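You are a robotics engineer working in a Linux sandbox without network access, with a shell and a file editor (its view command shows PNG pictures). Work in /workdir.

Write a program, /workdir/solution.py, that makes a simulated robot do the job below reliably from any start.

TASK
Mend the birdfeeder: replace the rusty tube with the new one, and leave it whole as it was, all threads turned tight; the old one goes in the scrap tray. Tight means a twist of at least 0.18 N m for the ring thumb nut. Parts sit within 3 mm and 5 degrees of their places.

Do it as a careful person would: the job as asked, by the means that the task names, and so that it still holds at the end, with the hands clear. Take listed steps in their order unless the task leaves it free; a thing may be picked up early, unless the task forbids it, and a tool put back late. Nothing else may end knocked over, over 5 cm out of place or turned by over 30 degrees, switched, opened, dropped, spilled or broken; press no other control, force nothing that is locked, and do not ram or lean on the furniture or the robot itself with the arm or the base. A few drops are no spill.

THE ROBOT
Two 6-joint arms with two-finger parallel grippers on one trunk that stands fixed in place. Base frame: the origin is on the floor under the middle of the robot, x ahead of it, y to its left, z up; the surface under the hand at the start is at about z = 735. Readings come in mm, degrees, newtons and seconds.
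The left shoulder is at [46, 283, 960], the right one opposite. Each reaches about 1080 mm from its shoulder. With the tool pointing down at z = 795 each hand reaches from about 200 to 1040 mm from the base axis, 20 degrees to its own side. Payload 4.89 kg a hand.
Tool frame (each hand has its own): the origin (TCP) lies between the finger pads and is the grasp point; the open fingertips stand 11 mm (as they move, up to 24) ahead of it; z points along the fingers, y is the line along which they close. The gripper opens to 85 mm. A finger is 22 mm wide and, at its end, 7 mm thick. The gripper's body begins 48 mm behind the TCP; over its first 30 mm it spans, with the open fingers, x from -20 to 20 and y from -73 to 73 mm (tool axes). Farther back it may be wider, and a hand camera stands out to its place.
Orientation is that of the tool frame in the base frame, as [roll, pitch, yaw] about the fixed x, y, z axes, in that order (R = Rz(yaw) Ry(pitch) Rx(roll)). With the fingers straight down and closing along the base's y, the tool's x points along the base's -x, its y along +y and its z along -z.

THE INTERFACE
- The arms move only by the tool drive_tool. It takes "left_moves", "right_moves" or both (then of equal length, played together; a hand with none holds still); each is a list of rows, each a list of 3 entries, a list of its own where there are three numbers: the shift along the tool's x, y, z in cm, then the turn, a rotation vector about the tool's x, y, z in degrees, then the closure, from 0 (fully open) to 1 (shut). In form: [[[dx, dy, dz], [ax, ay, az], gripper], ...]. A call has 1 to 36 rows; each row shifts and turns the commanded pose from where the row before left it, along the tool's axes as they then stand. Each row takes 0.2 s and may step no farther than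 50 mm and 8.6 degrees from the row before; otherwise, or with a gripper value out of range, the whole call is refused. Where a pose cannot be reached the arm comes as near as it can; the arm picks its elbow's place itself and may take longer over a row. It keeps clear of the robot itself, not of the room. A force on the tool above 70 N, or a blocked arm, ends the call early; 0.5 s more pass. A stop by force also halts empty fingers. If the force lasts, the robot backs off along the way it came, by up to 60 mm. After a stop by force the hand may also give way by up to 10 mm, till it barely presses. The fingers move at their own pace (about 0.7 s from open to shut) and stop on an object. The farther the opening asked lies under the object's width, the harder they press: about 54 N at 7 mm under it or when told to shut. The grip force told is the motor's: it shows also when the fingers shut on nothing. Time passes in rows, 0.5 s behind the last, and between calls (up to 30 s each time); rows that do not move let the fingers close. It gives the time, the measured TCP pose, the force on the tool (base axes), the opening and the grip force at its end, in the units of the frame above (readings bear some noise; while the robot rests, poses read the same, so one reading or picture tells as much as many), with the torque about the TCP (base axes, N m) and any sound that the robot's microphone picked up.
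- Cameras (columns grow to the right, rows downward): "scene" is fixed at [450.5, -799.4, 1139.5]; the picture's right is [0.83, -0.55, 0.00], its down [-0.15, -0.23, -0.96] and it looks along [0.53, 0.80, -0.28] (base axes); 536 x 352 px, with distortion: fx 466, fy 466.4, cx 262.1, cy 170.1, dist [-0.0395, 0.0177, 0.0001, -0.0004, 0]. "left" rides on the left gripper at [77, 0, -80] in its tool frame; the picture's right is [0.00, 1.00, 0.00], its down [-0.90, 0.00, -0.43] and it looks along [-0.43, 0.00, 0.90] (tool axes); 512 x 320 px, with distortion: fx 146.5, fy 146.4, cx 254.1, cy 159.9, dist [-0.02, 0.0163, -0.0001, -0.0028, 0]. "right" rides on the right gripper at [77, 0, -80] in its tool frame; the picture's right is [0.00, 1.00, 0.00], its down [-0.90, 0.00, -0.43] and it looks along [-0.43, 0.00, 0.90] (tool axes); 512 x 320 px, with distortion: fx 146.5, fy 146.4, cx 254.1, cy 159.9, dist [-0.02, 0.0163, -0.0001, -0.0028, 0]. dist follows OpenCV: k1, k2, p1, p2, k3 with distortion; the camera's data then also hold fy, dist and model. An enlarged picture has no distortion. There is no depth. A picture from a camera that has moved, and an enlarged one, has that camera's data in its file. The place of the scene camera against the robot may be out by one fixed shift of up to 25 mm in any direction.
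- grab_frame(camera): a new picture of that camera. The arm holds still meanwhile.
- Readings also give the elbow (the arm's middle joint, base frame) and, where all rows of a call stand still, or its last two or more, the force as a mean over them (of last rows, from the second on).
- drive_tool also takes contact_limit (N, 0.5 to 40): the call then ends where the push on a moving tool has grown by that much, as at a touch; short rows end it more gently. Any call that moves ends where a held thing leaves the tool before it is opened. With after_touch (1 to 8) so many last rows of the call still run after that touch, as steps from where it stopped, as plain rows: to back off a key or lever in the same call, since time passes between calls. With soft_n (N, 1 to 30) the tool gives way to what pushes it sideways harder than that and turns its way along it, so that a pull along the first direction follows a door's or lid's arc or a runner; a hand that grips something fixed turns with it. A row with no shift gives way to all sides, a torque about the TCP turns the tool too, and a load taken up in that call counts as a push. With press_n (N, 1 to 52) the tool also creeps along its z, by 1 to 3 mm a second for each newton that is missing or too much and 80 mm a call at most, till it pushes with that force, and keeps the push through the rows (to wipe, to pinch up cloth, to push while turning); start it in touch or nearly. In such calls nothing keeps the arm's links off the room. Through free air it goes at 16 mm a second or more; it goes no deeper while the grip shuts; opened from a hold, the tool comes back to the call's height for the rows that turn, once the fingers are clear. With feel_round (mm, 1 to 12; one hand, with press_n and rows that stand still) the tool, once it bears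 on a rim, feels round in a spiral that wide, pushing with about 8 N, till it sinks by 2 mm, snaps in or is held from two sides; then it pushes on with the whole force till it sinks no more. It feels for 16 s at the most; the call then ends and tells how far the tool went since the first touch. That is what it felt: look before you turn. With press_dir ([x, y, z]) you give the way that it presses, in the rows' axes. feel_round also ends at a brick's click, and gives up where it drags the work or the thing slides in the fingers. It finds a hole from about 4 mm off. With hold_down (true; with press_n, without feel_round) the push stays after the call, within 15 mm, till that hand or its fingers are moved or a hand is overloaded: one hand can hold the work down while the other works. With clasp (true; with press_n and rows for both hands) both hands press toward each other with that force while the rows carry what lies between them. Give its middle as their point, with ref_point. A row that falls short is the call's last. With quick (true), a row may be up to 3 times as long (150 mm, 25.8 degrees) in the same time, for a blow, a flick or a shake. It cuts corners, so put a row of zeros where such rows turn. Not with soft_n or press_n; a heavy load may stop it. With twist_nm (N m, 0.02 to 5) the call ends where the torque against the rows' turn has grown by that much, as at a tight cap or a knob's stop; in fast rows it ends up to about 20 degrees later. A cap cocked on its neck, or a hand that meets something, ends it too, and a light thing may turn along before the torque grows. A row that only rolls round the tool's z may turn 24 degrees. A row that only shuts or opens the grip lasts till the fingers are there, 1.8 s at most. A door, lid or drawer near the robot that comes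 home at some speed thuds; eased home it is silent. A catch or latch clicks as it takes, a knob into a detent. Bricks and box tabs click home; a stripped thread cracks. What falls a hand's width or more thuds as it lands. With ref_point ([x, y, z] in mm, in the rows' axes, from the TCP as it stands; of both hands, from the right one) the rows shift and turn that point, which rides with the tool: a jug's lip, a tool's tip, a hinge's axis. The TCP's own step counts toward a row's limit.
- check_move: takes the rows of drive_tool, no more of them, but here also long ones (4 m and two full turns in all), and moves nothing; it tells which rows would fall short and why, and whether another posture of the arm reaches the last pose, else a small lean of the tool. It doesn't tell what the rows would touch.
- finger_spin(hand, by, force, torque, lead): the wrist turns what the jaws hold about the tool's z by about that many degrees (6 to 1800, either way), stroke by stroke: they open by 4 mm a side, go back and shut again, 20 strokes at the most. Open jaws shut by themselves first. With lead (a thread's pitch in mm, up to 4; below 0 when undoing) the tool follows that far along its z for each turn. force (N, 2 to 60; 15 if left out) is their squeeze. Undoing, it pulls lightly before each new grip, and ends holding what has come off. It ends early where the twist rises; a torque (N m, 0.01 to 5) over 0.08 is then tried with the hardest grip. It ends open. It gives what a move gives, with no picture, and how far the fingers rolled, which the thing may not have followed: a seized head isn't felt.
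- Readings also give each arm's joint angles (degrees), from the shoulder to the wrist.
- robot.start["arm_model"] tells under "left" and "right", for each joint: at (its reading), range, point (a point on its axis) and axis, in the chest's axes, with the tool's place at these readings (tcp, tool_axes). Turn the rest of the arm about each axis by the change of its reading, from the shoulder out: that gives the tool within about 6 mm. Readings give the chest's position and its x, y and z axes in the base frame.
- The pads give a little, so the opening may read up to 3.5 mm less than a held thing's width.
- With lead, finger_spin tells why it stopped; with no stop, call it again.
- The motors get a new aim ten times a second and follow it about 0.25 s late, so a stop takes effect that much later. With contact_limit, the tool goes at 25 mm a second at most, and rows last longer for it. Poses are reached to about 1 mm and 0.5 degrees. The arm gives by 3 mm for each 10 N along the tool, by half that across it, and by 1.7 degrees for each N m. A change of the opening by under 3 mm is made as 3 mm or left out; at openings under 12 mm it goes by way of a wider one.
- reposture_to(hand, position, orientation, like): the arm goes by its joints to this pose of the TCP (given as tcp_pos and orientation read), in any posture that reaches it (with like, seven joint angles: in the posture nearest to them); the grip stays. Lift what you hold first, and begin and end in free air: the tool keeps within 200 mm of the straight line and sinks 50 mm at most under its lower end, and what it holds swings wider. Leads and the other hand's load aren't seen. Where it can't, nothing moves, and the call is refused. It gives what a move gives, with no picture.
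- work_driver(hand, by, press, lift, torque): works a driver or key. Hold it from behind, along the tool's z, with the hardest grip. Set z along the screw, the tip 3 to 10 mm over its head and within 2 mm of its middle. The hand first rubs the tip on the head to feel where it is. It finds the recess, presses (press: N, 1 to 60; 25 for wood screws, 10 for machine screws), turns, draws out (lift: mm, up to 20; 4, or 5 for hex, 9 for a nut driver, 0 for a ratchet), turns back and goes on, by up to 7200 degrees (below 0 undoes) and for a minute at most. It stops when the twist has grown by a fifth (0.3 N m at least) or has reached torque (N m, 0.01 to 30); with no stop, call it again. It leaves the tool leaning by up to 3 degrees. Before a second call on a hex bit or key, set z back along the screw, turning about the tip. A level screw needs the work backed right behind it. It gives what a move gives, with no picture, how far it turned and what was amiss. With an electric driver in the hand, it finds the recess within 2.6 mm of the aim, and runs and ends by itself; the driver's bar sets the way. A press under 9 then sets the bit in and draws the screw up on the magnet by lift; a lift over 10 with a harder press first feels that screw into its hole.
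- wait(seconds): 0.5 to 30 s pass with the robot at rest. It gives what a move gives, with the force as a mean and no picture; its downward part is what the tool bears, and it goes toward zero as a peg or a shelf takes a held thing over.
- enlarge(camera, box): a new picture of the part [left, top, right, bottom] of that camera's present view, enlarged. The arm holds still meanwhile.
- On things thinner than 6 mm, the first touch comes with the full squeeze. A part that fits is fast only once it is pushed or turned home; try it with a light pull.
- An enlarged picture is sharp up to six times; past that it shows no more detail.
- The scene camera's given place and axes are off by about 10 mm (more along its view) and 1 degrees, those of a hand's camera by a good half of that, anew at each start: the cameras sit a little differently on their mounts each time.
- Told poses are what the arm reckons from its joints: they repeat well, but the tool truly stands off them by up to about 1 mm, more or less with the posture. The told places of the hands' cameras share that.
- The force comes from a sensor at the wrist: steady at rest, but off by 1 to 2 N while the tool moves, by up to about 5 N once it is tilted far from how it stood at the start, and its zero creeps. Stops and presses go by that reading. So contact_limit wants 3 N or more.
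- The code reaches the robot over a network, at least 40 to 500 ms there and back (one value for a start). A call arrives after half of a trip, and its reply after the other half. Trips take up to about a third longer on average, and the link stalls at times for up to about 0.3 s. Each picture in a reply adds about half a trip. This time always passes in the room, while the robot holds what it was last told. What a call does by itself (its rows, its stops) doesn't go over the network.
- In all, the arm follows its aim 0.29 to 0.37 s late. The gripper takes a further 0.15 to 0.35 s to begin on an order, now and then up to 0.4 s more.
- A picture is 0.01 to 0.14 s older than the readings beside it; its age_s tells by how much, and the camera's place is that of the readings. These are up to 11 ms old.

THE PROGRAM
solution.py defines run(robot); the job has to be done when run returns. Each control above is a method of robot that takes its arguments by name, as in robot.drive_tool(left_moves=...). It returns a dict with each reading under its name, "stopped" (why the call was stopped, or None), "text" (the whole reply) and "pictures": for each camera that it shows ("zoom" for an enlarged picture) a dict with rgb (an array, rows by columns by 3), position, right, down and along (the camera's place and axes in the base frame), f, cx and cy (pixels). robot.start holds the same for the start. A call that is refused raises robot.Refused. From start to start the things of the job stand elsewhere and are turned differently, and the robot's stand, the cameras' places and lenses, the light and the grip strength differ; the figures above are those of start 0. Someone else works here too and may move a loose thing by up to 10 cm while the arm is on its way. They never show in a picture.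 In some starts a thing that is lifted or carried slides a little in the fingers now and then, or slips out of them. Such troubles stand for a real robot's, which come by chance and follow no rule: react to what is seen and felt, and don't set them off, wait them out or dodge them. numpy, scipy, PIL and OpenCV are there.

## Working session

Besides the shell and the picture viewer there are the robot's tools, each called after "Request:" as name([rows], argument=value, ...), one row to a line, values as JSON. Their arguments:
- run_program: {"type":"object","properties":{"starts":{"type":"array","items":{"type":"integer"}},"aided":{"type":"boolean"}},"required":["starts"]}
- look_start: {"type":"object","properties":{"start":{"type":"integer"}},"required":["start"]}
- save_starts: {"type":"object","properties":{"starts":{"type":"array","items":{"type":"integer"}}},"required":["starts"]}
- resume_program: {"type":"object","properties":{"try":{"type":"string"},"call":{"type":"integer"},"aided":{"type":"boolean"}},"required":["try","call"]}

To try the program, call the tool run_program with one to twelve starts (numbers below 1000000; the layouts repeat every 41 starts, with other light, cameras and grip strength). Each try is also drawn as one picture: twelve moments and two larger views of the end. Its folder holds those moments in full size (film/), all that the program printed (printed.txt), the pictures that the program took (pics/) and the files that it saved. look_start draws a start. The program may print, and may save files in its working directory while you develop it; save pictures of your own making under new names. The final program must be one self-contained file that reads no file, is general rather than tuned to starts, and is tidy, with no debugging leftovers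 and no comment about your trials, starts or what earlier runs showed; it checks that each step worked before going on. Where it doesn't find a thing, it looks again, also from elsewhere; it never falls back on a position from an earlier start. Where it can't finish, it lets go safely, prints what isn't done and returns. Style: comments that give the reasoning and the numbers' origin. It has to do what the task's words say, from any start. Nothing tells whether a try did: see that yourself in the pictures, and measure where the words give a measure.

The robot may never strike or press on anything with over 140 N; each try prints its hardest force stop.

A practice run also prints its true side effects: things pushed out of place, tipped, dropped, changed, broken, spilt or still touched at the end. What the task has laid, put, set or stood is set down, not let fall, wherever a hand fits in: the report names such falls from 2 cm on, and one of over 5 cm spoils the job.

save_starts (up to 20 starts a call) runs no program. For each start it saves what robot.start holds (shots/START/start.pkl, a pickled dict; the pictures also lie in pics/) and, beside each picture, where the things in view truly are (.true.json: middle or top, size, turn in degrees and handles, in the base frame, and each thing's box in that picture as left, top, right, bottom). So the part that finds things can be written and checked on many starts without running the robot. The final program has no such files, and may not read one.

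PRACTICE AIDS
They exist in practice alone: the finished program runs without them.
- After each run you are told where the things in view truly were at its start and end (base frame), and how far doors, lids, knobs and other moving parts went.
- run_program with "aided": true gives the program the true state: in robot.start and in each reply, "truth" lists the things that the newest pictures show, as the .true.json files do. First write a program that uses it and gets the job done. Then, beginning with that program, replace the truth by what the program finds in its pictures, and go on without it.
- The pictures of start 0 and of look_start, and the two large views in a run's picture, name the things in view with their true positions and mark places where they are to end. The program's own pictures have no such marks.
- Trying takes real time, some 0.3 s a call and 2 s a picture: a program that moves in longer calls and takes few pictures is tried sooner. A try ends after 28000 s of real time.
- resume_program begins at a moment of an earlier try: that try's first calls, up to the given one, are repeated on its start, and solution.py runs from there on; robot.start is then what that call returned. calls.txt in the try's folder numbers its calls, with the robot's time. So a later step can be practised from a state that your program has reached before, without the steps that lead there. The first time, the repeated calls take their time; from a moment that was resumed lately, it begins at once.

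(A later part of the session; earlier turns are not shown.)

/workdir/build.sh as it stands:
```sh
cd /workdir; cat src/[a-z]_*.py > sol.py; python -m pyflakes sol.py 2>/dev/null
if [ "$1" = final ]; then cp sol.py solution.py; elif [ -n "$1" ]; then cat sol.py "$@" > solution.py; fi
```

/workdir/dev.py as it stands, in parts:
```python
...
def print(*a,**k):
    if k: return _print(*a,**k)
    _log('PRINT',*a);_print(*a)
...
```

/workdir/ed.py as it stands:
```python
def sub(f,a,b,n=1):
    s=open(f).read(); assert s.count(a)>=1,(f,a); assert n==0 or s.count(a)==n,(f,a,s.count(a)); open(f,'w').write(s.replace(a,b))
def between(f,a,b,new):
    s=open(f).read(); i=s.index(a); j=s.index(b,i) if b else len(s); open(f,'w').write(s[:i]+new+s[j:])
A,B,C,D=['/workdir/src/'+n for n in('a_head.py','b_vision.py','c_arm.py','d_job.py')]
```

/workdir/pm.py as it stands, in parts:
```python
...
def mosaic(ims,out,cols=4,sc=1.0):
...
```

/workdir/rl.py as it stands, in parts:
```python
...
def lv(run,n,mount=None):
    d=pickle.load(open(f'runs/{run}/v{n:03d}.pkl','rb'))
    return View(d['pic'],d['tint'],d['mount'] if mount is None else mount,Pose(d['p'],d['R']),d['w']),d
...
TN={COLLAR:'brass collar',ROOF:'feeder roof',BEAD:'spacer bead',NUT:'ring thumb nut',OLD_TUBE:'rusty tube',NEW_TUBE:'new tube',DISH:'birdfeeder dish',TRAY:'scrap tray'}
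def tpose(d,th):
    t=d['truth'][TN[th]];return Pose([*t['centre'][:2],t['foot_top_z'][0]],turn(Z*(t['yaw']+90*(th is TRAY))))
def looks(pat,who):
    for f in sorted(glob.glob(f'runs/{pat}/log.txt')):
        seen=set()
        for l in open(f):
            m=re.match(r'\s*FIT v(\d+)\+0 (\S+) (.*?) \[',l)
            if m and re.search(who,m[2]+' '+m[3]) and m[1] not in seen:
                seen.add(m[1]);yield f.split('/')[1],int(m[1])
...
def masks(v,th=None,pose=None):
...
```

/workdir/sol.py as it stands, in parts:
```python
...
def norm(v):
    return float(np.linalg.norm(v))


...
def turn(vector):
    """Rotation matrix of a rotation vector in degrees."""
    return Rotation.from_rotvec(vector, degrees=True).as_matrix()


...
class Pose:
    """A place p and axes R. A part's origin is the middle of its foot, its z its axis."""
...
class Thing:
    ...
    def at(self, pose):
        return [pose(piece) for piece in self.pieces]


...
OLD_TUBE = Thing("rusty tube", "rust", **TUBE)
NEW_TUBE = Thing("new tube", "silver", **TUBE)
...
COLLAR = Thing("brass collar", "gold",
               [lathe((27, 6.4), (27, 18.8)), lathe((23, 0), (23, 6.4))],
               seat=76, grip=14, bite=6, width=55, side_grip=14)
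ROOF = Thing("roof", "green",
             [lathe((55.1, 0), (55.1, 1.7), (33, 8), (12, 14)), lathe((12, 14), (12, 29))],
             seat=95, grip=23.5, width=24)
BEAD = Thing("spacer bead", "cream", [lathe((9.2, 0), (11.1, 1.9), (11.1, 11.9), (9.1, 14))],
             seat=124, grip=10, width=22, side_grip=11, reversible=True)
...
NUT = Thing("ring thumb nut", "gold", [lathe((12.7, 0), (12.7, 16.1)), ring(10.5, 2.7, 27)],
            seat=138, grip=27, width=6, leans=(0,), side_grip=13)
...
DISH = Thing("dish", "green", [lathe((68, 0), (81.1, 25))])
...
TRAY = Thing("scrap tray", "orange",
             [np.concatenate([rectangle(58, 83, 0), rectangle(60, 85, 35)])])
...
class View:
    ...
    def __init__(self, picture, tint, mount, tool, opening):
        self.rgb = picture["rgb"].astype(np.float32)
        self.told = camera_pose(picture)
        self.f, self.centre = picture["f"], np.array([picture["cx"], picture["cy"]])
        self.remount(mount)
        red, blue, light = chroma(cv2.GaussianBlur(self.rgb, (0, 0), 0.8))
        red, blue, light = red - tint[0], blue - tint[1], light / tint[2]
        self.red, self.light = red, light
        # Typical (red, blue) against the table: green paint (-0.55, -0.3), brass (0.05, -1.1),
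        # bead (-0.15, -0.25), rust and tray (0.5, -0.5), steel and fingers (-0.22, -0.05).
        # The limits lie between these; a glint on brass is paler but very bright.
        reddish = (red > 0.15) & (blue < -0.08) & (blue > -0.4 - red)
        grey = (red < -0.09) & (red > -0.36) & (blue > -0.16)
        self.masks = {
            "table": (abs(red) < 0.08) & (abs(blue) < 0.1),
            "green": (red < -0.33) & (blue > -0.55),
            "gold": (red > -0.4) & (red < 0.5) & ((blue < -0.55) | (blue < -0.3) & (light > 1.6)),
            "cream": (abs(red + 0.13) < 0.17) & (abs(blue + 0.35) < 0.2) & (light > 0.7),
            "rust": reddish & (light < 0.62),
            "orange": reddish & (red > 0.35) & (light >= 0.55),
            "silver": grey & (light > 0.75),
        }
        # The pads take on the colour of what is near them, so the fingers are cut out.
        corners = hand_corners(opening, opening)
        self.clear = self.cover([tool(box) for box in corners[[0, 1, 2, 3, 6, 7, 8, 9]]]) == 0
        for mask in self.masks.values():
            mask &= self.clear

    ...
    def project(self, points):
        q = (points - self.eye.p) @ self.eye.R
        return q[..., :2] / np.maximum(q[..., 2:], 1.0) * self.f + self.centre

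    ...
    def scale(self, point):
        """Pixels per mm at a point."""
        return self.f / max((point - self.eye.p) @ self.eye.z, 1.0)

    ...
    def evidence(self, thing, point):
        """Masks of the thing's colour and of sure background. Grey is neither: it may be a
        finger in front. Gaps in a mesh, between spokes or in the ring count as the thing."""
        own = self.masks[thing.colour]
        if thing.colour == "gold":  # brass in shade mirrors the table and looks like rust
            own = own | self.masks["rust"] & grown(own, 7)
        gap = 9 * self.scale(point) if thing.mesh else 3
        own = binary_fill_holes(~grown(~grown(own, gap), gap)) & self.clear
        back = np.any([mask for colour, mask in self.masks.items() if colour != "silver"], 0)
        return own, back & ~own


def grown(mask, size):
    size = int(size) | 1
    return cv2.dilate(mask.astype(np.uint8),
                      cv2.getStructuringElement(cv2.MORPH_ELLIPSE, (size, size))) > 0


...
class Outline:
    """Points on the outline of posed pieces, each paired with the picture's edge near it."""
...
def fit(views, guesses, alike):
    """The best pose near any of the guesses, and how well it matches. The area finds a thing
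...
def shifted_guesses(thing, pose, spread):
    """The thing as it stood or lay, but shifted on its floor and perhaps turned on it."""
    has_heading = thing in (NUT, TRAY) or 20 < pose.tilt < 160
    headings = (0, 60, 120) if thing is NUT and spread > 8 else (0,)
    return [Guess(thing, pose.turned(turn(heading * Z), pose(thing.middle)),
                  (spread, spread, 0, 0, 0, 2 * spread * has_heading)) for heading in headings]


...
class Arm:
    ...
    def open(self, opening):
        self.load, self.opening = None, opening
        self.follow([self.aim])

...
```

```bash
cd /workdir; python sm.py 015 x; cat pm.py; cat shp.py | head -60
```

```text
start0 943s DONE Fmax 16 tight -59.4 -60.6 examines 3 | 492 F16 put_on ; 492 FEEL  the right tool went since the first touch: [5.0, 0.9, -1.9]
start1 612s DONE Fmax 6 tight -106.2 -107.2 examines 7 | 297 the brass collar does not stand where it was set down.
start3 565s DONE Fmax 10 tight -105.1 -107.0 examines 1 | 
start5 741s DONE Fmax 9 tight -108.4 -109.1 examines 31 | 201 heard: thud ; 202 the ring thumb nut slipped from the fingers. ; 277 the brass collar does not stand where it was set down. ; 457 heard: thud ; 458 the ring thumb nut slipped from the fingers. ; 483 the ring thumb nut is not where it was. ; 509 the ring thumb nut is not where it was. ; 536 the ring thumb nut is not where it was. ; 560 the ring thumb nut is not where it was.
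start8 686s DONE Fmax 8 tight 37.7 36.2 examines 6 | 317 the brass collar does not stand where it was set down. ; 434 FEEL row 1 (right hand): it sank and bears again, or is held from two sides; the commanded pos 
start10 581s DONE Fmax 9 tight 106.3 106.8 examines 7 | 304 the brass collar does not stand where it was set down.
start11 678s DONE Fmax 9 tight -107.2 -107.9 examines 13 | 310 the brass collar does not stand where it was set down.
start12 623s DONE Fmax 7 tight -109.6 -110.4 examines 4 | 370 the new tube slipped from the fingers.
start17 604s FAIL Fmax 8 tight -110.5 -111.5 examines 4 | 602 Stopped: the rusty tube is nowhere to be seen. Not done: scrap the rusty tube.
start25 714s DONE Fmax 6 tight -107.4 -108.5 examines 9 | 
start31 925s DONE Fmax 10 tight 107.3 109.0 examines 32 | 347 the brass collar does not stand where it was set down. ; 449 FEEL row 1 (right hand): it sank and bears again, or is held from two sides; the commanded pos  ; 459 the brass collar is not where it was. ; 484 the brass collar is not where it was. ; 505 the brass collar is not where it was. ; 526 the brass collar is not where it was. ; 547 the brass collar is not where it was. ; 568 the brass collar is not where it was. ; 589 the brass collar is not where it was. ; 613 the brass collar is not where it was. ; 636 the brass collar is not where it was. ; 657 the brass collar is not where it was. ; 756 FEEL row 1 (right hand): it sank and bears again, or is held from two sides; the commanded pos 
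start37 427s FAIL Fmax 10 tight examines 11 | 328 heard: thud ; 330 the brass collar slipped from the fingers. ; 420 Stopped: the brass collar lies where no hand gets at it. Not done: put on the brass collar, put on the roof, p
check_seat collar n 11 match p5 0.74 min 0.70 (s8 469) err med 0.8 max 2.1 (s10 403)
check_seat w tube n 11 match p5 1.19 min 1.18 (s25 455) err med 1.2 max 2.9 (s31 452)
check_seat mb nut n 11 match p5 0.92 min 0.92 (s10 573) err med 0.6 max 2.3 (s10 573)
check_seat roof   n 11 match p5 0.45 min 0.44 (s1 454) err med 0.8 max 1.9 (s10 428)
check_seat r bead n 11 match p5 1.00 min 1.00 (s0 599) err med 1.0 max 1.9 (s31 760)
regrip     mb nut n186 match p5 0.79 min 0.72 (s8 212) err med 0.8 max 2.6 (s10 210)
see        collar n 65 match p5 0.38 min 0.35 (s31 505) err med 0.9 max 2.0 (s10 304)
see        w tube n 40 match p5 0.19 min 0.14 (s1 311) err med 1.1 max 2.5 (s31 406)
see        mb nut n123 match p5 0.70 min 0.52 (s5 446) err med 0.6 max 2.1 (s5 504)
see        roof   n 45 match p5 1.00 min 0.99 (s3 385) err med 0.9 max 2.1 (s10 407)
see        y tube n 23 match p5 0.31 min 0.25 (s17 560) err med 0.8 max 3.8 (s12 619)
see        p tray n 15 match p5 0.62 min 0.61 (s11 361) err med 1.0 max 2.8 (s10 332)
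see        r bead n 58 match p5 0.99 min 0.98 (s10 318) err med 1.1 max 1.9 (s10 318)
see_dish   dish   n449 match p5 0.61 min 0.52 (s10 419) err med 0.8 max 2.7 (s31 367)
see_load   collar n 44 match p5 0.80 min 0.71 (s11 300) err med 0.7 max 2.2 (s31 689)
see_load   w tube n 64 match p5 0.59 min 0.52 (s0 444) err med 1.8 max 17.2 (s8 420)
see_load   mb nut n 56 match p5 0.65 min 0.58 (s37 254) err med 0.9 max 5.4 (s37 254)
see_load   roof   n 46 match p5 0.56 min 0.56 (s12 428) err med 0.9 max 1.9 (s31 720)
see_load   y tube n 24 match p5 0.93 min 0.93 (s8 359) err med 1.0 max 1.9 (s10 334)
see_load   r bead n 46 match p5 0.97 min 0.96 (s11 249) err med 0.9 max 2.1 (s31 746)
import sys,pickle,cv2,numpy as np,glob,re
def mosaic(ims,out,cols=4,sc=1.0):
    ims=[(n,cv2.resize(np.ascontiguousarray(i),None,fx=sc,fy=sc,interpolation=cv2.INTER_AREA if sc<1 else cv2.INTER_CUBIC)) for n,i in ims]
    H=max(i.shape[0] for n,i in ims);W=max(i.shape[1] for n,i in ims)
    rows=(len(ims)+cols-1)//cols
    M=np.zeros((rows*H,cols*W,3),np.uint8)
    for k,(n,i) in enumerate(ims):
        i=i.copy();cv2.putText(i,n,(3,13),0,0.45,(255,255,0),1)
        M[k//cols*H:k//cols*H+i.shape[0],k%cols*W:k%cols*W+i.shape[1]]=i
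    cv2.imwrite(out,M[...,::-1])
if __name__=='__main__':
    out,cols,sc=sys.argv[1],int(sys.argv[2]),float(sys.argv[3])
    ims=[]
    for f in sys.argv[4:]:
        d=pickle.load(open(f,'rb'));ims.append((f.split('start')[-1][:-4],d['pic']['rgb'][::-1,::-1]))
    mosaic(ims,out,cols,sc)
from tv import *
SH={BEAD:(['parked_bead','find_bead','regrip_bead','regrip_bead','regrip_bead','grip_bead'],lambda g:[lathe((g[0]-g[1],0),(g[0],g[1]),(g[0],g[2]-g[3]),(g[0]-g[4],g[2]))],[11,1.9,14,2.3,2.3],[1,1,.1,1,1]),
COLLAR:(['parked_collar','find_collar','regrip_collar','regrip_collar'],lambda g:[lathe((g[0],g[1]),(g[0],g[2]),(g[3],19)),lathe((g[4],0),(g[4],7))],[27.5,7,16.5,21,23.5],[1,1,2,3,1]),
NUT:(['parked_nut','find_nut','at_nut','end_nut','regrip_nut'],lambda g:[lathe((g[0]-g[5],0),(g[0],g[5]),(g[0],g[1]-g[6]),(g[0]-g[6],g[1])),ring(g[2],g[3],g[4])],[12.6,16.2,10.7,2.6,27,.4,.4],[1,2,1,1,1,.5,.5])}
ims=[]
for th,(tags,mk,g0,sg) in SH.items():
    g=np.array(g0,float);D=[]
    for s in S1:
        for t in tags:
            v,d=view(s,t);p=tpose(d,th);D.append([v,Guess(th,p,(1,1,0,0,0,2)),v.evidence(th,p.p),np.zeros(3),f'{s}{t}'])
    def pl(g,e,x): p=e[1](x);return [p(P) for P in mk(g)]
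    for L in(6,4,3):
        O=[Outline(e[0],pl(g,e,e[3]),*e[2],L) for e in D]
        for it in range(8):
            for e,o in zip(D,O): e[3]=least_squares(lambda x:np.append(o.misfit(pl(g,e,x)),np.tile(x,3)),e[3],loss='soft_l1').x
            m=np.mean([e[3][:2] for e in D],0)-[.1,-.15]
            for e in D: e[3][:2]-=m
            r=least_squares(lambda g:np.concatenate([o.misfit(pl(g,e,e[3])) for e,o in zip(D,O)]+[(g-g0)/sg*3]),g,loss='soft_l1');g=r.x
    print(th.name,g,np.median(abs(r.fun)),np.mean([e[3] for e in D],0))
    for e,o in [(e,o) for e,o in zip(D,O) if 'regrip' in e[4]][1::5][:2]:
        v=e[0];im=cv2.resize(v.rgb.astype(np.uint8),None,fx=2.5,fy=2.5,interpolation=cv2.INTER_CUBIC)
        for P in pl(g,e,e[3]): cv2.polylines(im,[cv2.convexHull((((v.project(P)+.5)*2.5-.5)*16).astype(np.int32))],True,(0,255,255),1,cv2.LINE_AA,4)
        for q in o.edge: cv2.circle(im,tuple((((q+.5)*2.5-.5)*16).astype(int).tolist()),20,(255,0,0),-1,cv2.LINE_AA,4)
        ims.append((e[4],cv2.getRectSubPix(im,(500,480),tuple(2.5*v.project(e[1].pose(th.middle))))[::-1,::-1]))
mosaic(ims,'v/a.png',3,1)
```

```bash
cd /workdir; grep -h "FIT.*brass collar" runs/015_start{1,5,8}/log.txt | sed -E 's/ +/ /g' | cut -c1-170
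```

```text
 FIT v49+0 see_load<set_down<park brass collar [742.7 233.5 815.7] tilt 0.3 yaw 10 match 0.94 err [-0.3 -0.5 0.1] true tilt 0 yaw -80.0
 FIT v49+0 see_load<set_down<park brass collar [742.4 233.5 816. ] tilt 0.5 yaw 10 match 0.94 err [-0.6 -0.5 0.4] true tilt 0 yaw -80.0
 FIT v50+0 see<set_down<park brass collar [742.4 234.1 735. ] tilt 0.0 yaw 10 match 0.62 err [ 0.4 -0.9 0.4] true tilt 0 yaw -80.0
 FIT v52+3 examine<find<recover brass collar [741.7 234.6 735. ] tilt 0.0 yaw 0 match 0.92 err [-0.3 -0.4 0.4] true tilt 0 yaw -80.0
 FIT v77+0 see<take brass collar [741.9 234.4 735. ] tilt 0.0 yaw 0 match 0.84 err [-0.1 -0.6 0.4] true tilt 0 yaw -80.0
 FIT v78+0 see<take brass collar [741.9 234.2 735. ] tilt 0.0 yaw 0 match 0.86 err [-0.1 -0.8 0.4] true tilt 0 yaw -80.0
 FIT v79+0 see<take brass collar [742. 233.9 735. ] tilt 0.0 yaw 0 match 0.82 err [ 0. -1.1 0.4] true tilt 0 yaw -80.0
 FIT v81+0 see_load<centre<put_on brass collar [848.6 98.6 894.4] tilt 0.4 yaw -10 match 0.85 err [-0.3 -0.4 0.8] true tilt 0 yaw -90.0
 FIT v81+0 see_load<centre<put_on brass collar [848.8 98.6 894.2] tilt 0.4 yaw -10 match 0.91 err [-0.2 -0.4 0.6] true tilt 0 yaw -90.0
 FIT v83+0 check_seat<put_on brass collar [849.8 99. 812.1] tilt 0.0 yaw -10 match 0.86 err [-0.2 -1. 1.5] true tilt 0 yaw -90.0
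 FIT v56+0 see_load<set_down<park brass collar [622.5 246.4 815.7] tilt 0.1 yaw 10 match 0.83 err [-0.5 0.4 0.1] true tilt 0 yaw -81.0
 FIT v56+0 see_load<set_down<park brass collar [622.5 246.4 815.7] tilt 0.0 yaw 10 match 0.84 err [-0.5 0.4 0.1] true tilt 0 yaw -81.0
 FIT v57+0 see<set_down<park brass collar [621.8 246.5 735. ] tilt 0.0 yaw 10 match 0.61 err [-0.2 -0.5 0.4] true tilt 0 yaw -81.0
 FIT v59+3 examine<find<recover brass collar [621.9 246.6 735. ] tilt 0.0 yaw 0 match 0.91 err [-0.1 -0.4 0.4] true tilt 0 yaw -81.0
 FIT v88+0 see<take brass collar [621.5 246.7 735. ] tilt 0.0 yaw 0 match 0.84 err [-0.5 -0.3 0.4] true tilt 0 yaw -81.0
 FIT v89+0 see<take brass collar [621.6 246.5 735. ] tilt 0.0 yaw 0 match 0.85 err [-0.4 -0.5 0.4] true tilt 0 yaw -81.0
 FIT v90+0 see<take brass collar [621.6 246.7 735. ] tilt 0.0 yaw 0 match 0.84 err [-0.4 -0.3 0.4] true tilt 0 yaw -81.0
 FIT v92+0 see_load<centre<put_on brass collar [797.3 150.3 894.8] tilt 0.2 yaw -10 match 0.93 err [-0.7 0.3 0.2] true tilt 0 yaw -90.0
 FIT v92+0 see_load<centre<put_on brass collar [797.9 150.2 894.2] tilt 0.7 yaw -10 match 1.00 err [-0.2 0.3 -0.4] true tilt 0 yaw -90.0
 FIT v94+0 check_seat<put_on brass collar [798.7 149.2 811.9] tilt 0.0 yaw -10 match 0.83 err [-1.3 0.2 1.3] true tilt 0 yaw -90.0
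 FIT v49+0 see_load<set_down<park brass collar [ 706.7 -138.9 815.5] tilt 0.2 yaw -20 match 0.94 err [-0.3 0.1 0.9] true tilt 0 yaw -110.0
 FIT v49+0 see_load<set_down<park brass collar [ 707.1 -139.2 815. ] tilt 1.1 yaw -20 match 0.91 err [-0.1 -0.2 0.4] true tilt 0 yaw -110.0
 FIT v50+0 see<set_down<park brass collar [ 706.4 -138.3 735. ] tilt 0.0 yaw -20 match 0.61 err [-0.6 -0.3 0.4] true tilt 0 yaw -110.0
 FIT v52+3 examine<find<recover brass collar [ 706.8 -138.4 735. ] tilt 0.0 yaw 0 match 0.82 err [-0.2 -0.4 0.4] true tilt 0 yaw -110.0
 FIT v52+3 examine<find<recover brass collar [ 710.3 -137.8 753.8] tilt 180.0 yaw 0 match 0.35 err [3.3 0.2 0.4] true tilt 0 yaw -110.0
 FIT v52+3 examine<find<recover brass collar [ 707.3 -138.3 734.2] tilt 0.7 yaw -0 match 0.86 err [ 0.3 -0.4 -0.4] true tilt 0 yaw -110.0
 FIT v81+0 see<take brass collar [ 706.2 -138.8 735. ] tilt 0.0 yaw 0 match 0.87 err [-0.8 -0.8 0.4] true tilt 0 yaw -110.0
 FIT v82+0 see<take brass collar [ 706.3 -138.8 735. ] tilt 0.0 yaw 0 match 0.88 err [-0.7 -0.8 0.4] true tilt 0 yaw -110.0
 FIT v83+0 see<take brass collar [ 706.6 -138.9 735. ] tilt 0.0 yaw 0 match 0.77 err [-0.4 -0.9 0.4] true tilt 0 yaw -110.0
 FIT v85+0 see_load<centre<put_on brass collar [846.6 -3.6 894.5] tilt 0.1 yaw 0 match 0.79 err [-1.4 -0.6 0.9] true tilt 0 yaw -110.0
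 FIT v85+0 see_load<centre<put_on brass collar [846.7 -3.5 894.3] tilt 0.2 yaw -0 match 0.83 err [-1.3 -0.6 0.7] true tilt 0 yaw -110.0
 FIT v87+0 check_seat<put_on brass collar [849.1 -1.6 811.7] tilt 0.0 yaw 0 match 0.70 err [-0.9 -0.6 1.1] true tilt 0 yaw -110.0
```

```bash
cd /workdir; cat > t.py <<'E'
from rl import *
ims=[]
for run,n in [('015_start1',50),('015_start1',79),('015_start1',49),('015_start1',54),('015_start8',83),('015_start8',87)]:
    v,d=lv(run,n);p=tpose(d,COLLAR)
    if n in(49,87): p=Pose(np.array(d['truth']['brass collar']['centre'])-Z*9.4)
    s=v.scale(p(COLLAR.middle));sz=int(s*80)
    im=cv2.getRectSubPix(v.rgb.astype(np.uint8),(sz,sz),tuple(v.project(p(COLLAR.middle))))[::-1,::-1]
    ims.append((f'{run} {n} {s:.1f}',cv2.resize(np.ascontiguousarray(im),(480,480),interpolation=cv2.INTER_CUBIC)))
mosaic(ims,'v/a.png',3,1)
print(d['truth']['brass collar'])
E
python t.py
```

```text
{'name': 'brass collar', 'centre': [850.0, -1.0, 820.0], 'size': [55.0, 55.0, 19.0], 'yaw': -110.0, 'tilt': 0, 'foot_top_z': [811.0, 830.0]}
```

View /workdir/v/a.png

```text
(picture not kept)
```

```bash
cd /workdir; cat > t.py <<'E'
from rl import *
ims=[]
for run,n in [('015_start1',50),('015_start31',None),('015_start8',50)]:
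    if n is None:
        l=[l for l in open(f'runs/{run}/log.txt') if 'brass collar [' in l and 'match 0.3' in l][0];print(l);n=int(re.search(r'v(\d+)',l)[1])
    v,d=lv(run,n);p=tpose(d,COLLAR)
    g=shifted_guesses(COLLAR,p,6);p,m=fit([v],g,[])
    o=Outline(v,COLLAR.at(p),*v.evidence(COLLAR,p.p),3)
    s=v.scale(p(COLLAR.middle));sz=int(s*75);k=500/sz
    im=cv2.resize(v.rgb.astype(np.uint8),None,fx=k,fy=k,interpolation=cv2.INTER_CUBIC)
    im=(255*(im/255.)**0.7).astype(np.uint8)
    mk=cv2.resize(np.ascontiguousarray(masks(v,COLLAR,p)[::-1,::-1]),None,fx=k,fy=k,interpolation=cv2.INTER_NEAREST)
    for P in COLLAR.at(p): cv2.polylines(im,[cv2.convexHull((((v.project(P)+.5)*k-.5)*16).astype(np.int32))],True,(0,255,255),1,cv2.LINE_AA,4)
    for q in o.edge: cv2.circle(im,tuple((((q+.5)*k-.5)*16).astype(int).tolist()),24,(255,0,0),-1,cv2.LINE_AA,4)
    c=tuple(k*v.project(p(COLLAR.middle)))
    ims.append((f'{run} {n} {m:.2f} {o.visible} {o.samples} {len(o.edge)}',cv2.getRectSubPix(im,(500,500),c)[::-1,::-1]))
    ims.append(('',cv2.getRectSubPix(mk,(500,500),c)[::-1,::-1]))
mosaic(ims[::2]+ims[1::2],'v/a.png',3,1)
E
python t.py
```

```text
         FIT v53+3 examine<find<recover brass collar [ 722.8 -220.3  753.8] tilt 180.0 yaw 0 match 0.37 err [2.8 1.7 0.4] true tilt 0 yaw -100.0
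```

View /workdir/v/a.png

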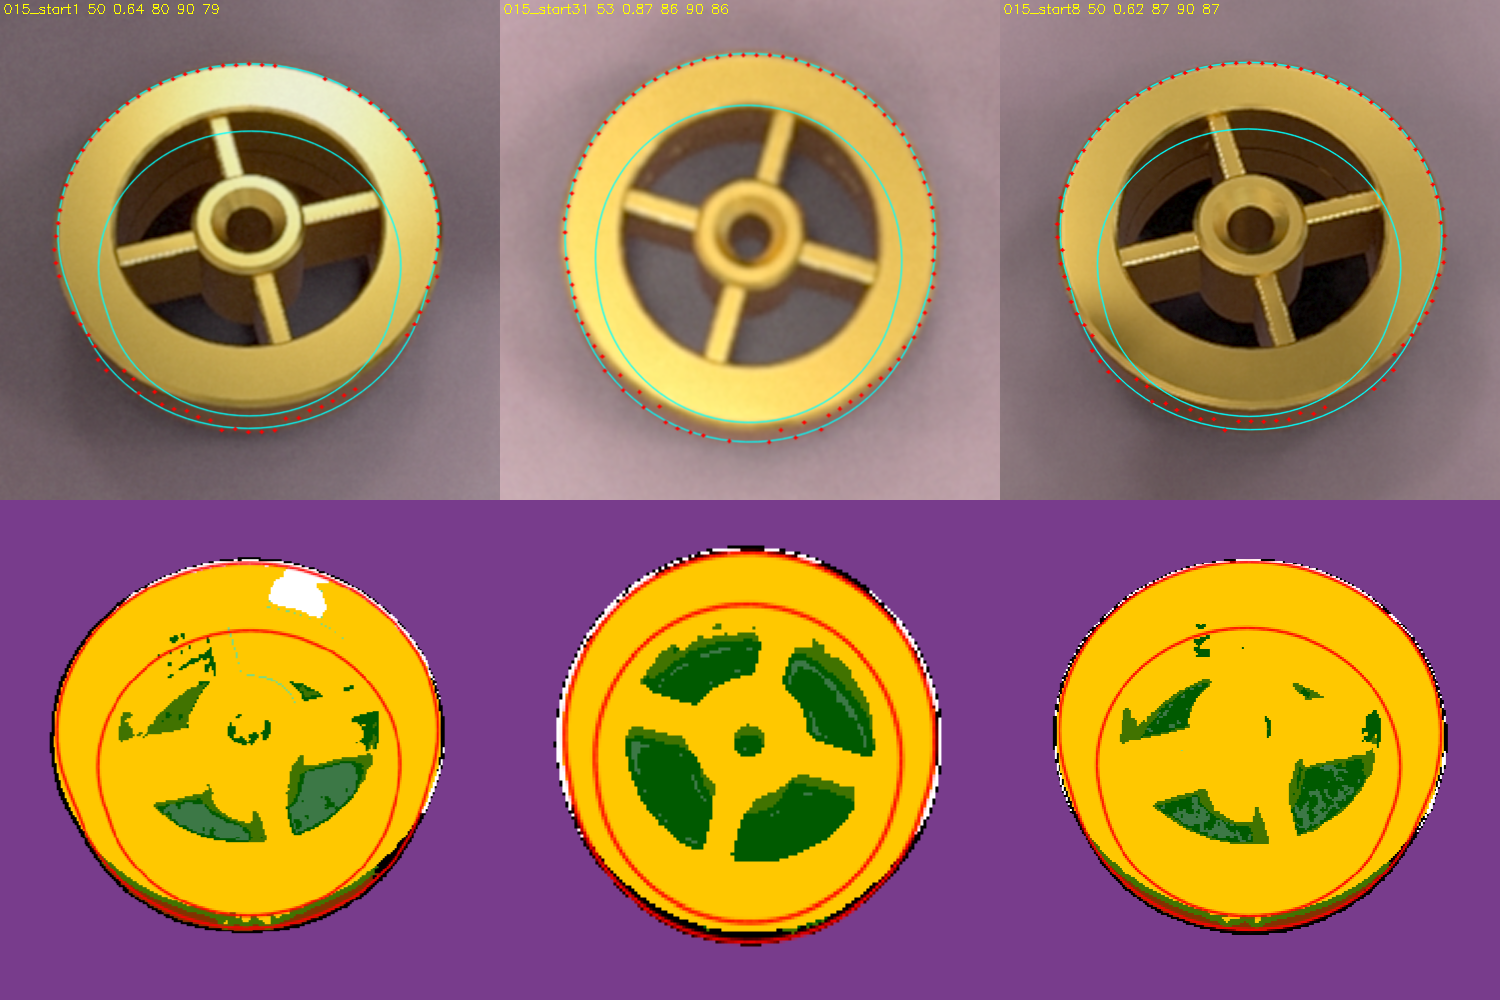

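```bash
cd /workdir; cat > t.py <<'E'
from rl import *
ims=[];R=[]
L=list(looks('015*',r'^see<(set_down<scrap|still).*rusty'))
print(len(L))
for run,n in L[::3][:8]:
    v,d=lv(run,n);t=d['truth']['rusty tube'];p=Pose([*t['centre'][:2],t['foot_top_z'][0]])
    s=v.scale(p(OLD_TUBE.middle));sz=int(s*130)
    c=tuple(v.project(p(OLD_TUBE.middle)))
    im=cv2.getRectSubPix(v.rgb.astype(np.uint8),(sz,sz),c)[::-1,::-1]
    ims.append((f'{run} {n} {s:.1f}',cv2.resize(np.ascontiguousarray(im),(360,360),interpolation=cv2.INTER_CUBIC)))
    mk=cv2.getRectSubPix(np.ascontiguousarray(masks(v,OLD_TUBE,p)[::-1,::-1]),(sz,sz),c)[::-1,::-1]
    R.append(('',cv2.resize(np.ascontiguousarray(mk),(360,360),interpolation=cv2.INTER_NEAREST)))
mosaic(ims[:4]+R[:4]+ims[4:]+R[4:],'v/a.png',4,1)
E
python t.py
```

```text
23
```

View /workdir/v/a.png

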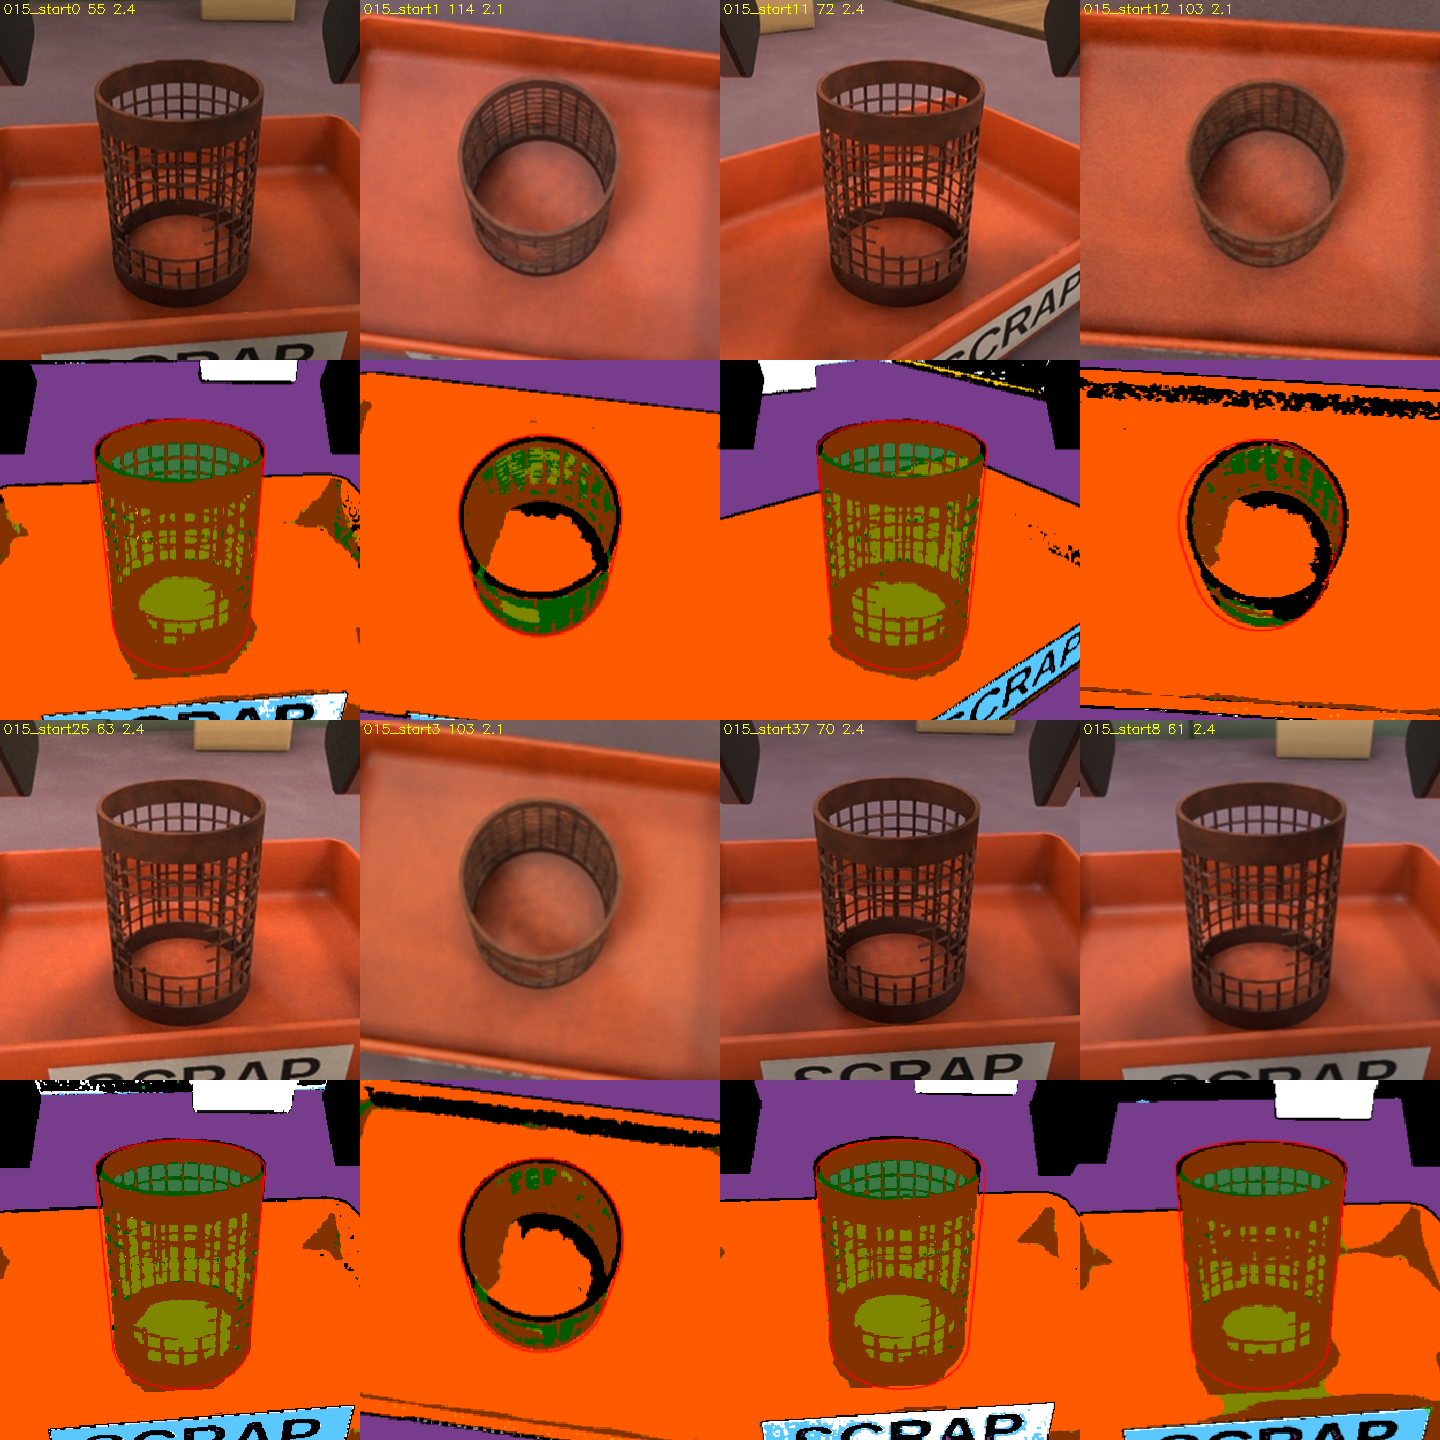

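```bash
cd /workdir; cat > reg.py <<'E'
# usage: reg.py runpattern regex  -> replays upright `see` fits from a perturbed true pose
from rl import *
from multiprocessing import Pool
TH={t.name:t for t in (COLLAR,ROOF,BEAD,NUT,OLD_TUBE,NEW_TUBE,DISH,TRAY)}
def items(pat,who):
    for f in sorted(glob.glob(f'runs/{pat}/log.txt')):
        seen=set()
        for l in open(f):
            m=re.match(r'\s*FIT v(\d+)\+(\d) (\S+) (.*?) \[(.*?)\] tilt (\S+) yaw (\S+) match (\S+)',l)
            if m and re.search(who,m[3]+' '+m[4]) and m[1] not in seen:
                seen.add(m[1]);yield f.split('/')[1],int(m[1]),int(m[2]),TH.get(m[4]),np.array(m[5].split(),float),float(m[6]),float(m[7]),float(m[8])
def alike_of(d,th):
    cols={"gold": ("gold", "rust"), "rust": ("orange",)}.get(th.colour,(th.colour,))
    return [P for o in TN if o is not th and o.colour in cols and TN[o] in d['truth'] for P in o.at(tpose(d,o))]
def one(it):
    run,n,k,th,p,tilt,yaw,m0=it
    if tilt>5: return None
    vs=[lv(run,n+i) for i in range(k+1)];d=vs[-1][1];t=tpose(d,th)
    g=Pose(p+[2,-1.5,0],turn(yaw*Z))
    q,m=fit([v for v,_ in vs],shifted_guesses(th,g,6),alike_of(d,th))
    return run.split('start')[1],n,m0,m,norm((p-t.p)[:2]),norm((q.p-t.p)[:2])
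if __name__=='__main__':
  for who in sys.argv[2:]:
    R=[r for r in Pool(2).map(one,list(items(sys.argv[1],who))) if r]
    a=np.array([r[2:] for r in R]);np.set_printoptions(precision=2)
    print(who,len(R),'match old',np.percentile(a[:,0],[0,10,50]),'new',np.percentile(a[:,1],[0,10,50]),'err old',np.percentile(a[:,2],[50,90,100]),'new',np.percentile(a[:,3],[50,90,100]))
    print('  worst',[(r[0],r[1],round(r[3],2)) for r in sorted(R,key=lambda r:r[3])[:5]])
E
python - <<'E'
from ed import *
sub(B,'''            "rust": reddish & (light < 0.62),
            "orange": reddish & (red > 0.35) & (light >= 0.55),
''','''            "rust": reddish & dull,
            "orange": reddish & ~dull,
''')
sub(B,'''        grey = (red < -0.09)''','''        dull = red + light / 4 < 0.6    # the tray is redder in shade, and brighter out of it
        grey = (red < -0.09)''')
sub(B,'''own = own | self.masks["rust"] & grown(own, 7)''','''own = own | self.masks["rust"] & grown(own, 8 * self.scale(point))''')
E
sh build.sh; time python reg.py '015*' '^see<.*rusty' '^see<.*collar' '^see<.*tray'
```

```text
multiprocessing.pool.RemoteTraceback: 
"""
Traceback (most recent call last):
  File "/workdir/reg.py", line 18, in one
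    vs=[lv(run,n+i) for i in range(k+1)];d=vs[-1][1];t=tpose(d,th)
                                                       ~~~~~^^^^^^
  File "/workdir/rl.py", line 15, in tpose
    t=d['truth'][TN[th]];return Pose([*t['centre'][:2],t['foot_top_z'][0]],turn(Z*(t['yaw']+90*(th is TRAY))))
                 ~~^^^^
KeyError: Thing(name='rusty tube', colour='rust', pieces=[array([[27. ,  0. ,  0. ],
       [26.9,  1.8,  0. ],
       [26.8,  3.5,  0. ],
       ...,
       [26.5, -5.3, 72. ],
       [26.8, -3.5, 72. ],
       [26.9, -1.8, 72. ]], shape=(960, 3))], seat=11, grip=57, bite=12, width=54, leans=(35, 40), side_grip=50, reversible=True, mesh=True)
"""

The above exception was the direct cause of the following exception:

Traceback (most recent call last):
  File "/workdir/reg.py", line 24, in <module>
    R=[r for r in Pool(2).map(one,list(items(sys.argv[1],who))) if r]
                  ~~~~~~~~~~~^^^^^^^^^^^^^^^^^^^^^^^^^^^^^^^^^^
KeyError: Thing(name='rusty tube', colour='rust', pieces=[array([[27. ,  0. ,  0. ],
       [26.9,  1.8,  0. ],
       [26.8,  3.5,  0. ],
       ...,
       [26.5, -5.3, 72. ],
       [26.8, -3.5, 72. ],
       [26.9, -1.8, 72. ]], shape=(960, 3))], seat=11, grip=57, bite=12, width=54, leans=(35, 40), side_grip=50, reversible=True, mesh=True)

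real	0m0.465s
user	0m0.627s
sys	0m0.081s
```

```bash
cd /workdir; sed -i 's/TH.get(m\[4\]),np/m[4],np/; s/    if tilt>5: return None/    th=TH[th]\n    if tilt>5: return None/' reg.py; export OMP_NUM_THREADS=1; time python reg.py '015*' '^see<.*rusty' '^see<.*collar' '^see<.*tray' 2>&1 | tail -20
```

```text
^see<.*rusty 23 match old [0.25 0.35 0.59] new [0.   0.62 0.82] err old [0.78 2.59 3.81] new [1.07 2.42 2.7 ]
  worst [('31', 192, np.float64(0.0)), ('8', 118, np.float64(0.0)), ('17', 55, np.float64(0.62)), ('3', 56, np.float64(0.62)), ('5', 78, np.float64(0.67))]
^see<.*collar 65 match old [0.35 0.42 0.82] new [0.4  0.49 0.85] err old [0.94 1.57 2.  ] new [1.   1.64 1.93]
  worst [('31', 124, np.float64(0.4)), ('31', 92, np.float64(0.42)), ('31', 116, np.float64(0.43)), ('31', 132, np.float64(0.43)), ('31', 140, np.float64(0.47))]
^see<.*tray 15 match old [0.61 0.63 0.81] new [0.57 0.63 0.78] err old [1.03 2.01 2.77] new [1.1  1.78 3.25]
  worst [('3', 53, np.float64(0.57)), ('11', 69, np.float64(0.6)), ('12', 53, np.float64(0.67)), ('3', 54, np.float64(0.71)), ('11', 70, np.float64(0.73))]
real	0m2.994s
user	0m4.727s
sys	0m0.389s
```

```bash
cd /workdir; cat > ov.py <<'E'
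# usage: ov.py THING size run:n ...  overlay of fit + edge points, and masks
from reg import *
th=globals()[sys.argv[1]];S=int(sys.argv[2]);ims=[]
for a in sys.argv[3:]:
    run,n=a.split(':');run=run if '_' in run else '015_start'+run;n=int(n)
    v,d=lv(run,n);p=tpose(d,th)
    p,m=fit([v],shifted_guesses(th,p,6),alike_of(d,th))
    o=Outline(v,th.at(p),*v.evidence(th,p.p),3)
    s=v.scale(p(th.middle));sz=int(s*th.size*2.6);k=S/sz
    im=cv2.resize(v.rgb.astype(np.uint8),None,fx=k,fy=k,interpolation=cv2.INTER_CUBIC)
    im=(255*(im/255.)**0.7).astype(np.uint8)
    mk=cv2.resize(np.ascontiguousarray(masks(v,th,p)[::-1,::-1]),None,fx=k,fy=k,interpolation=cv2.INTER_NEAREST)
    for P in th.at(p): cv2.polylines(im,[cv2.convexHull((((v.project(P)+.5)*k-.5)*16).astype(np.int32))],True,(0,255,255),1,cv2.LINE_AA,4)
    for q in o.edge: cv2.circle(im,tuple((((q+.5)*k-.5)*16).astype(int).tolist()),24,(255,0,0) if th not in(TRAY,OLD_TUBE) else (255,255,255),-1,cv2.LINE_AA,4)
    c=tuple(k*v.project(p(th.middle)))
    ims.append((f'{a} {m:.2f} vis {o.visible}/{o.samples} found {len(o.edge)}',cv2.getRectSubPix(im,(S,S),c)[::-1,::-1]))
    ims.append(('',cv2.getRectSubPix(mk,(S,S),c)[::-1,::-1]))
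mosaic(ims[::2]+ims[1::2],'v/a.png',len(ims)//2,1)
E
python ov.py OLD_TUBE 360 31:192 8:118 17:55; cp v/a.png v/b.png; python ov.py COLLAR 440 31:124 31:92 1:50
```

```text
(no output)
```

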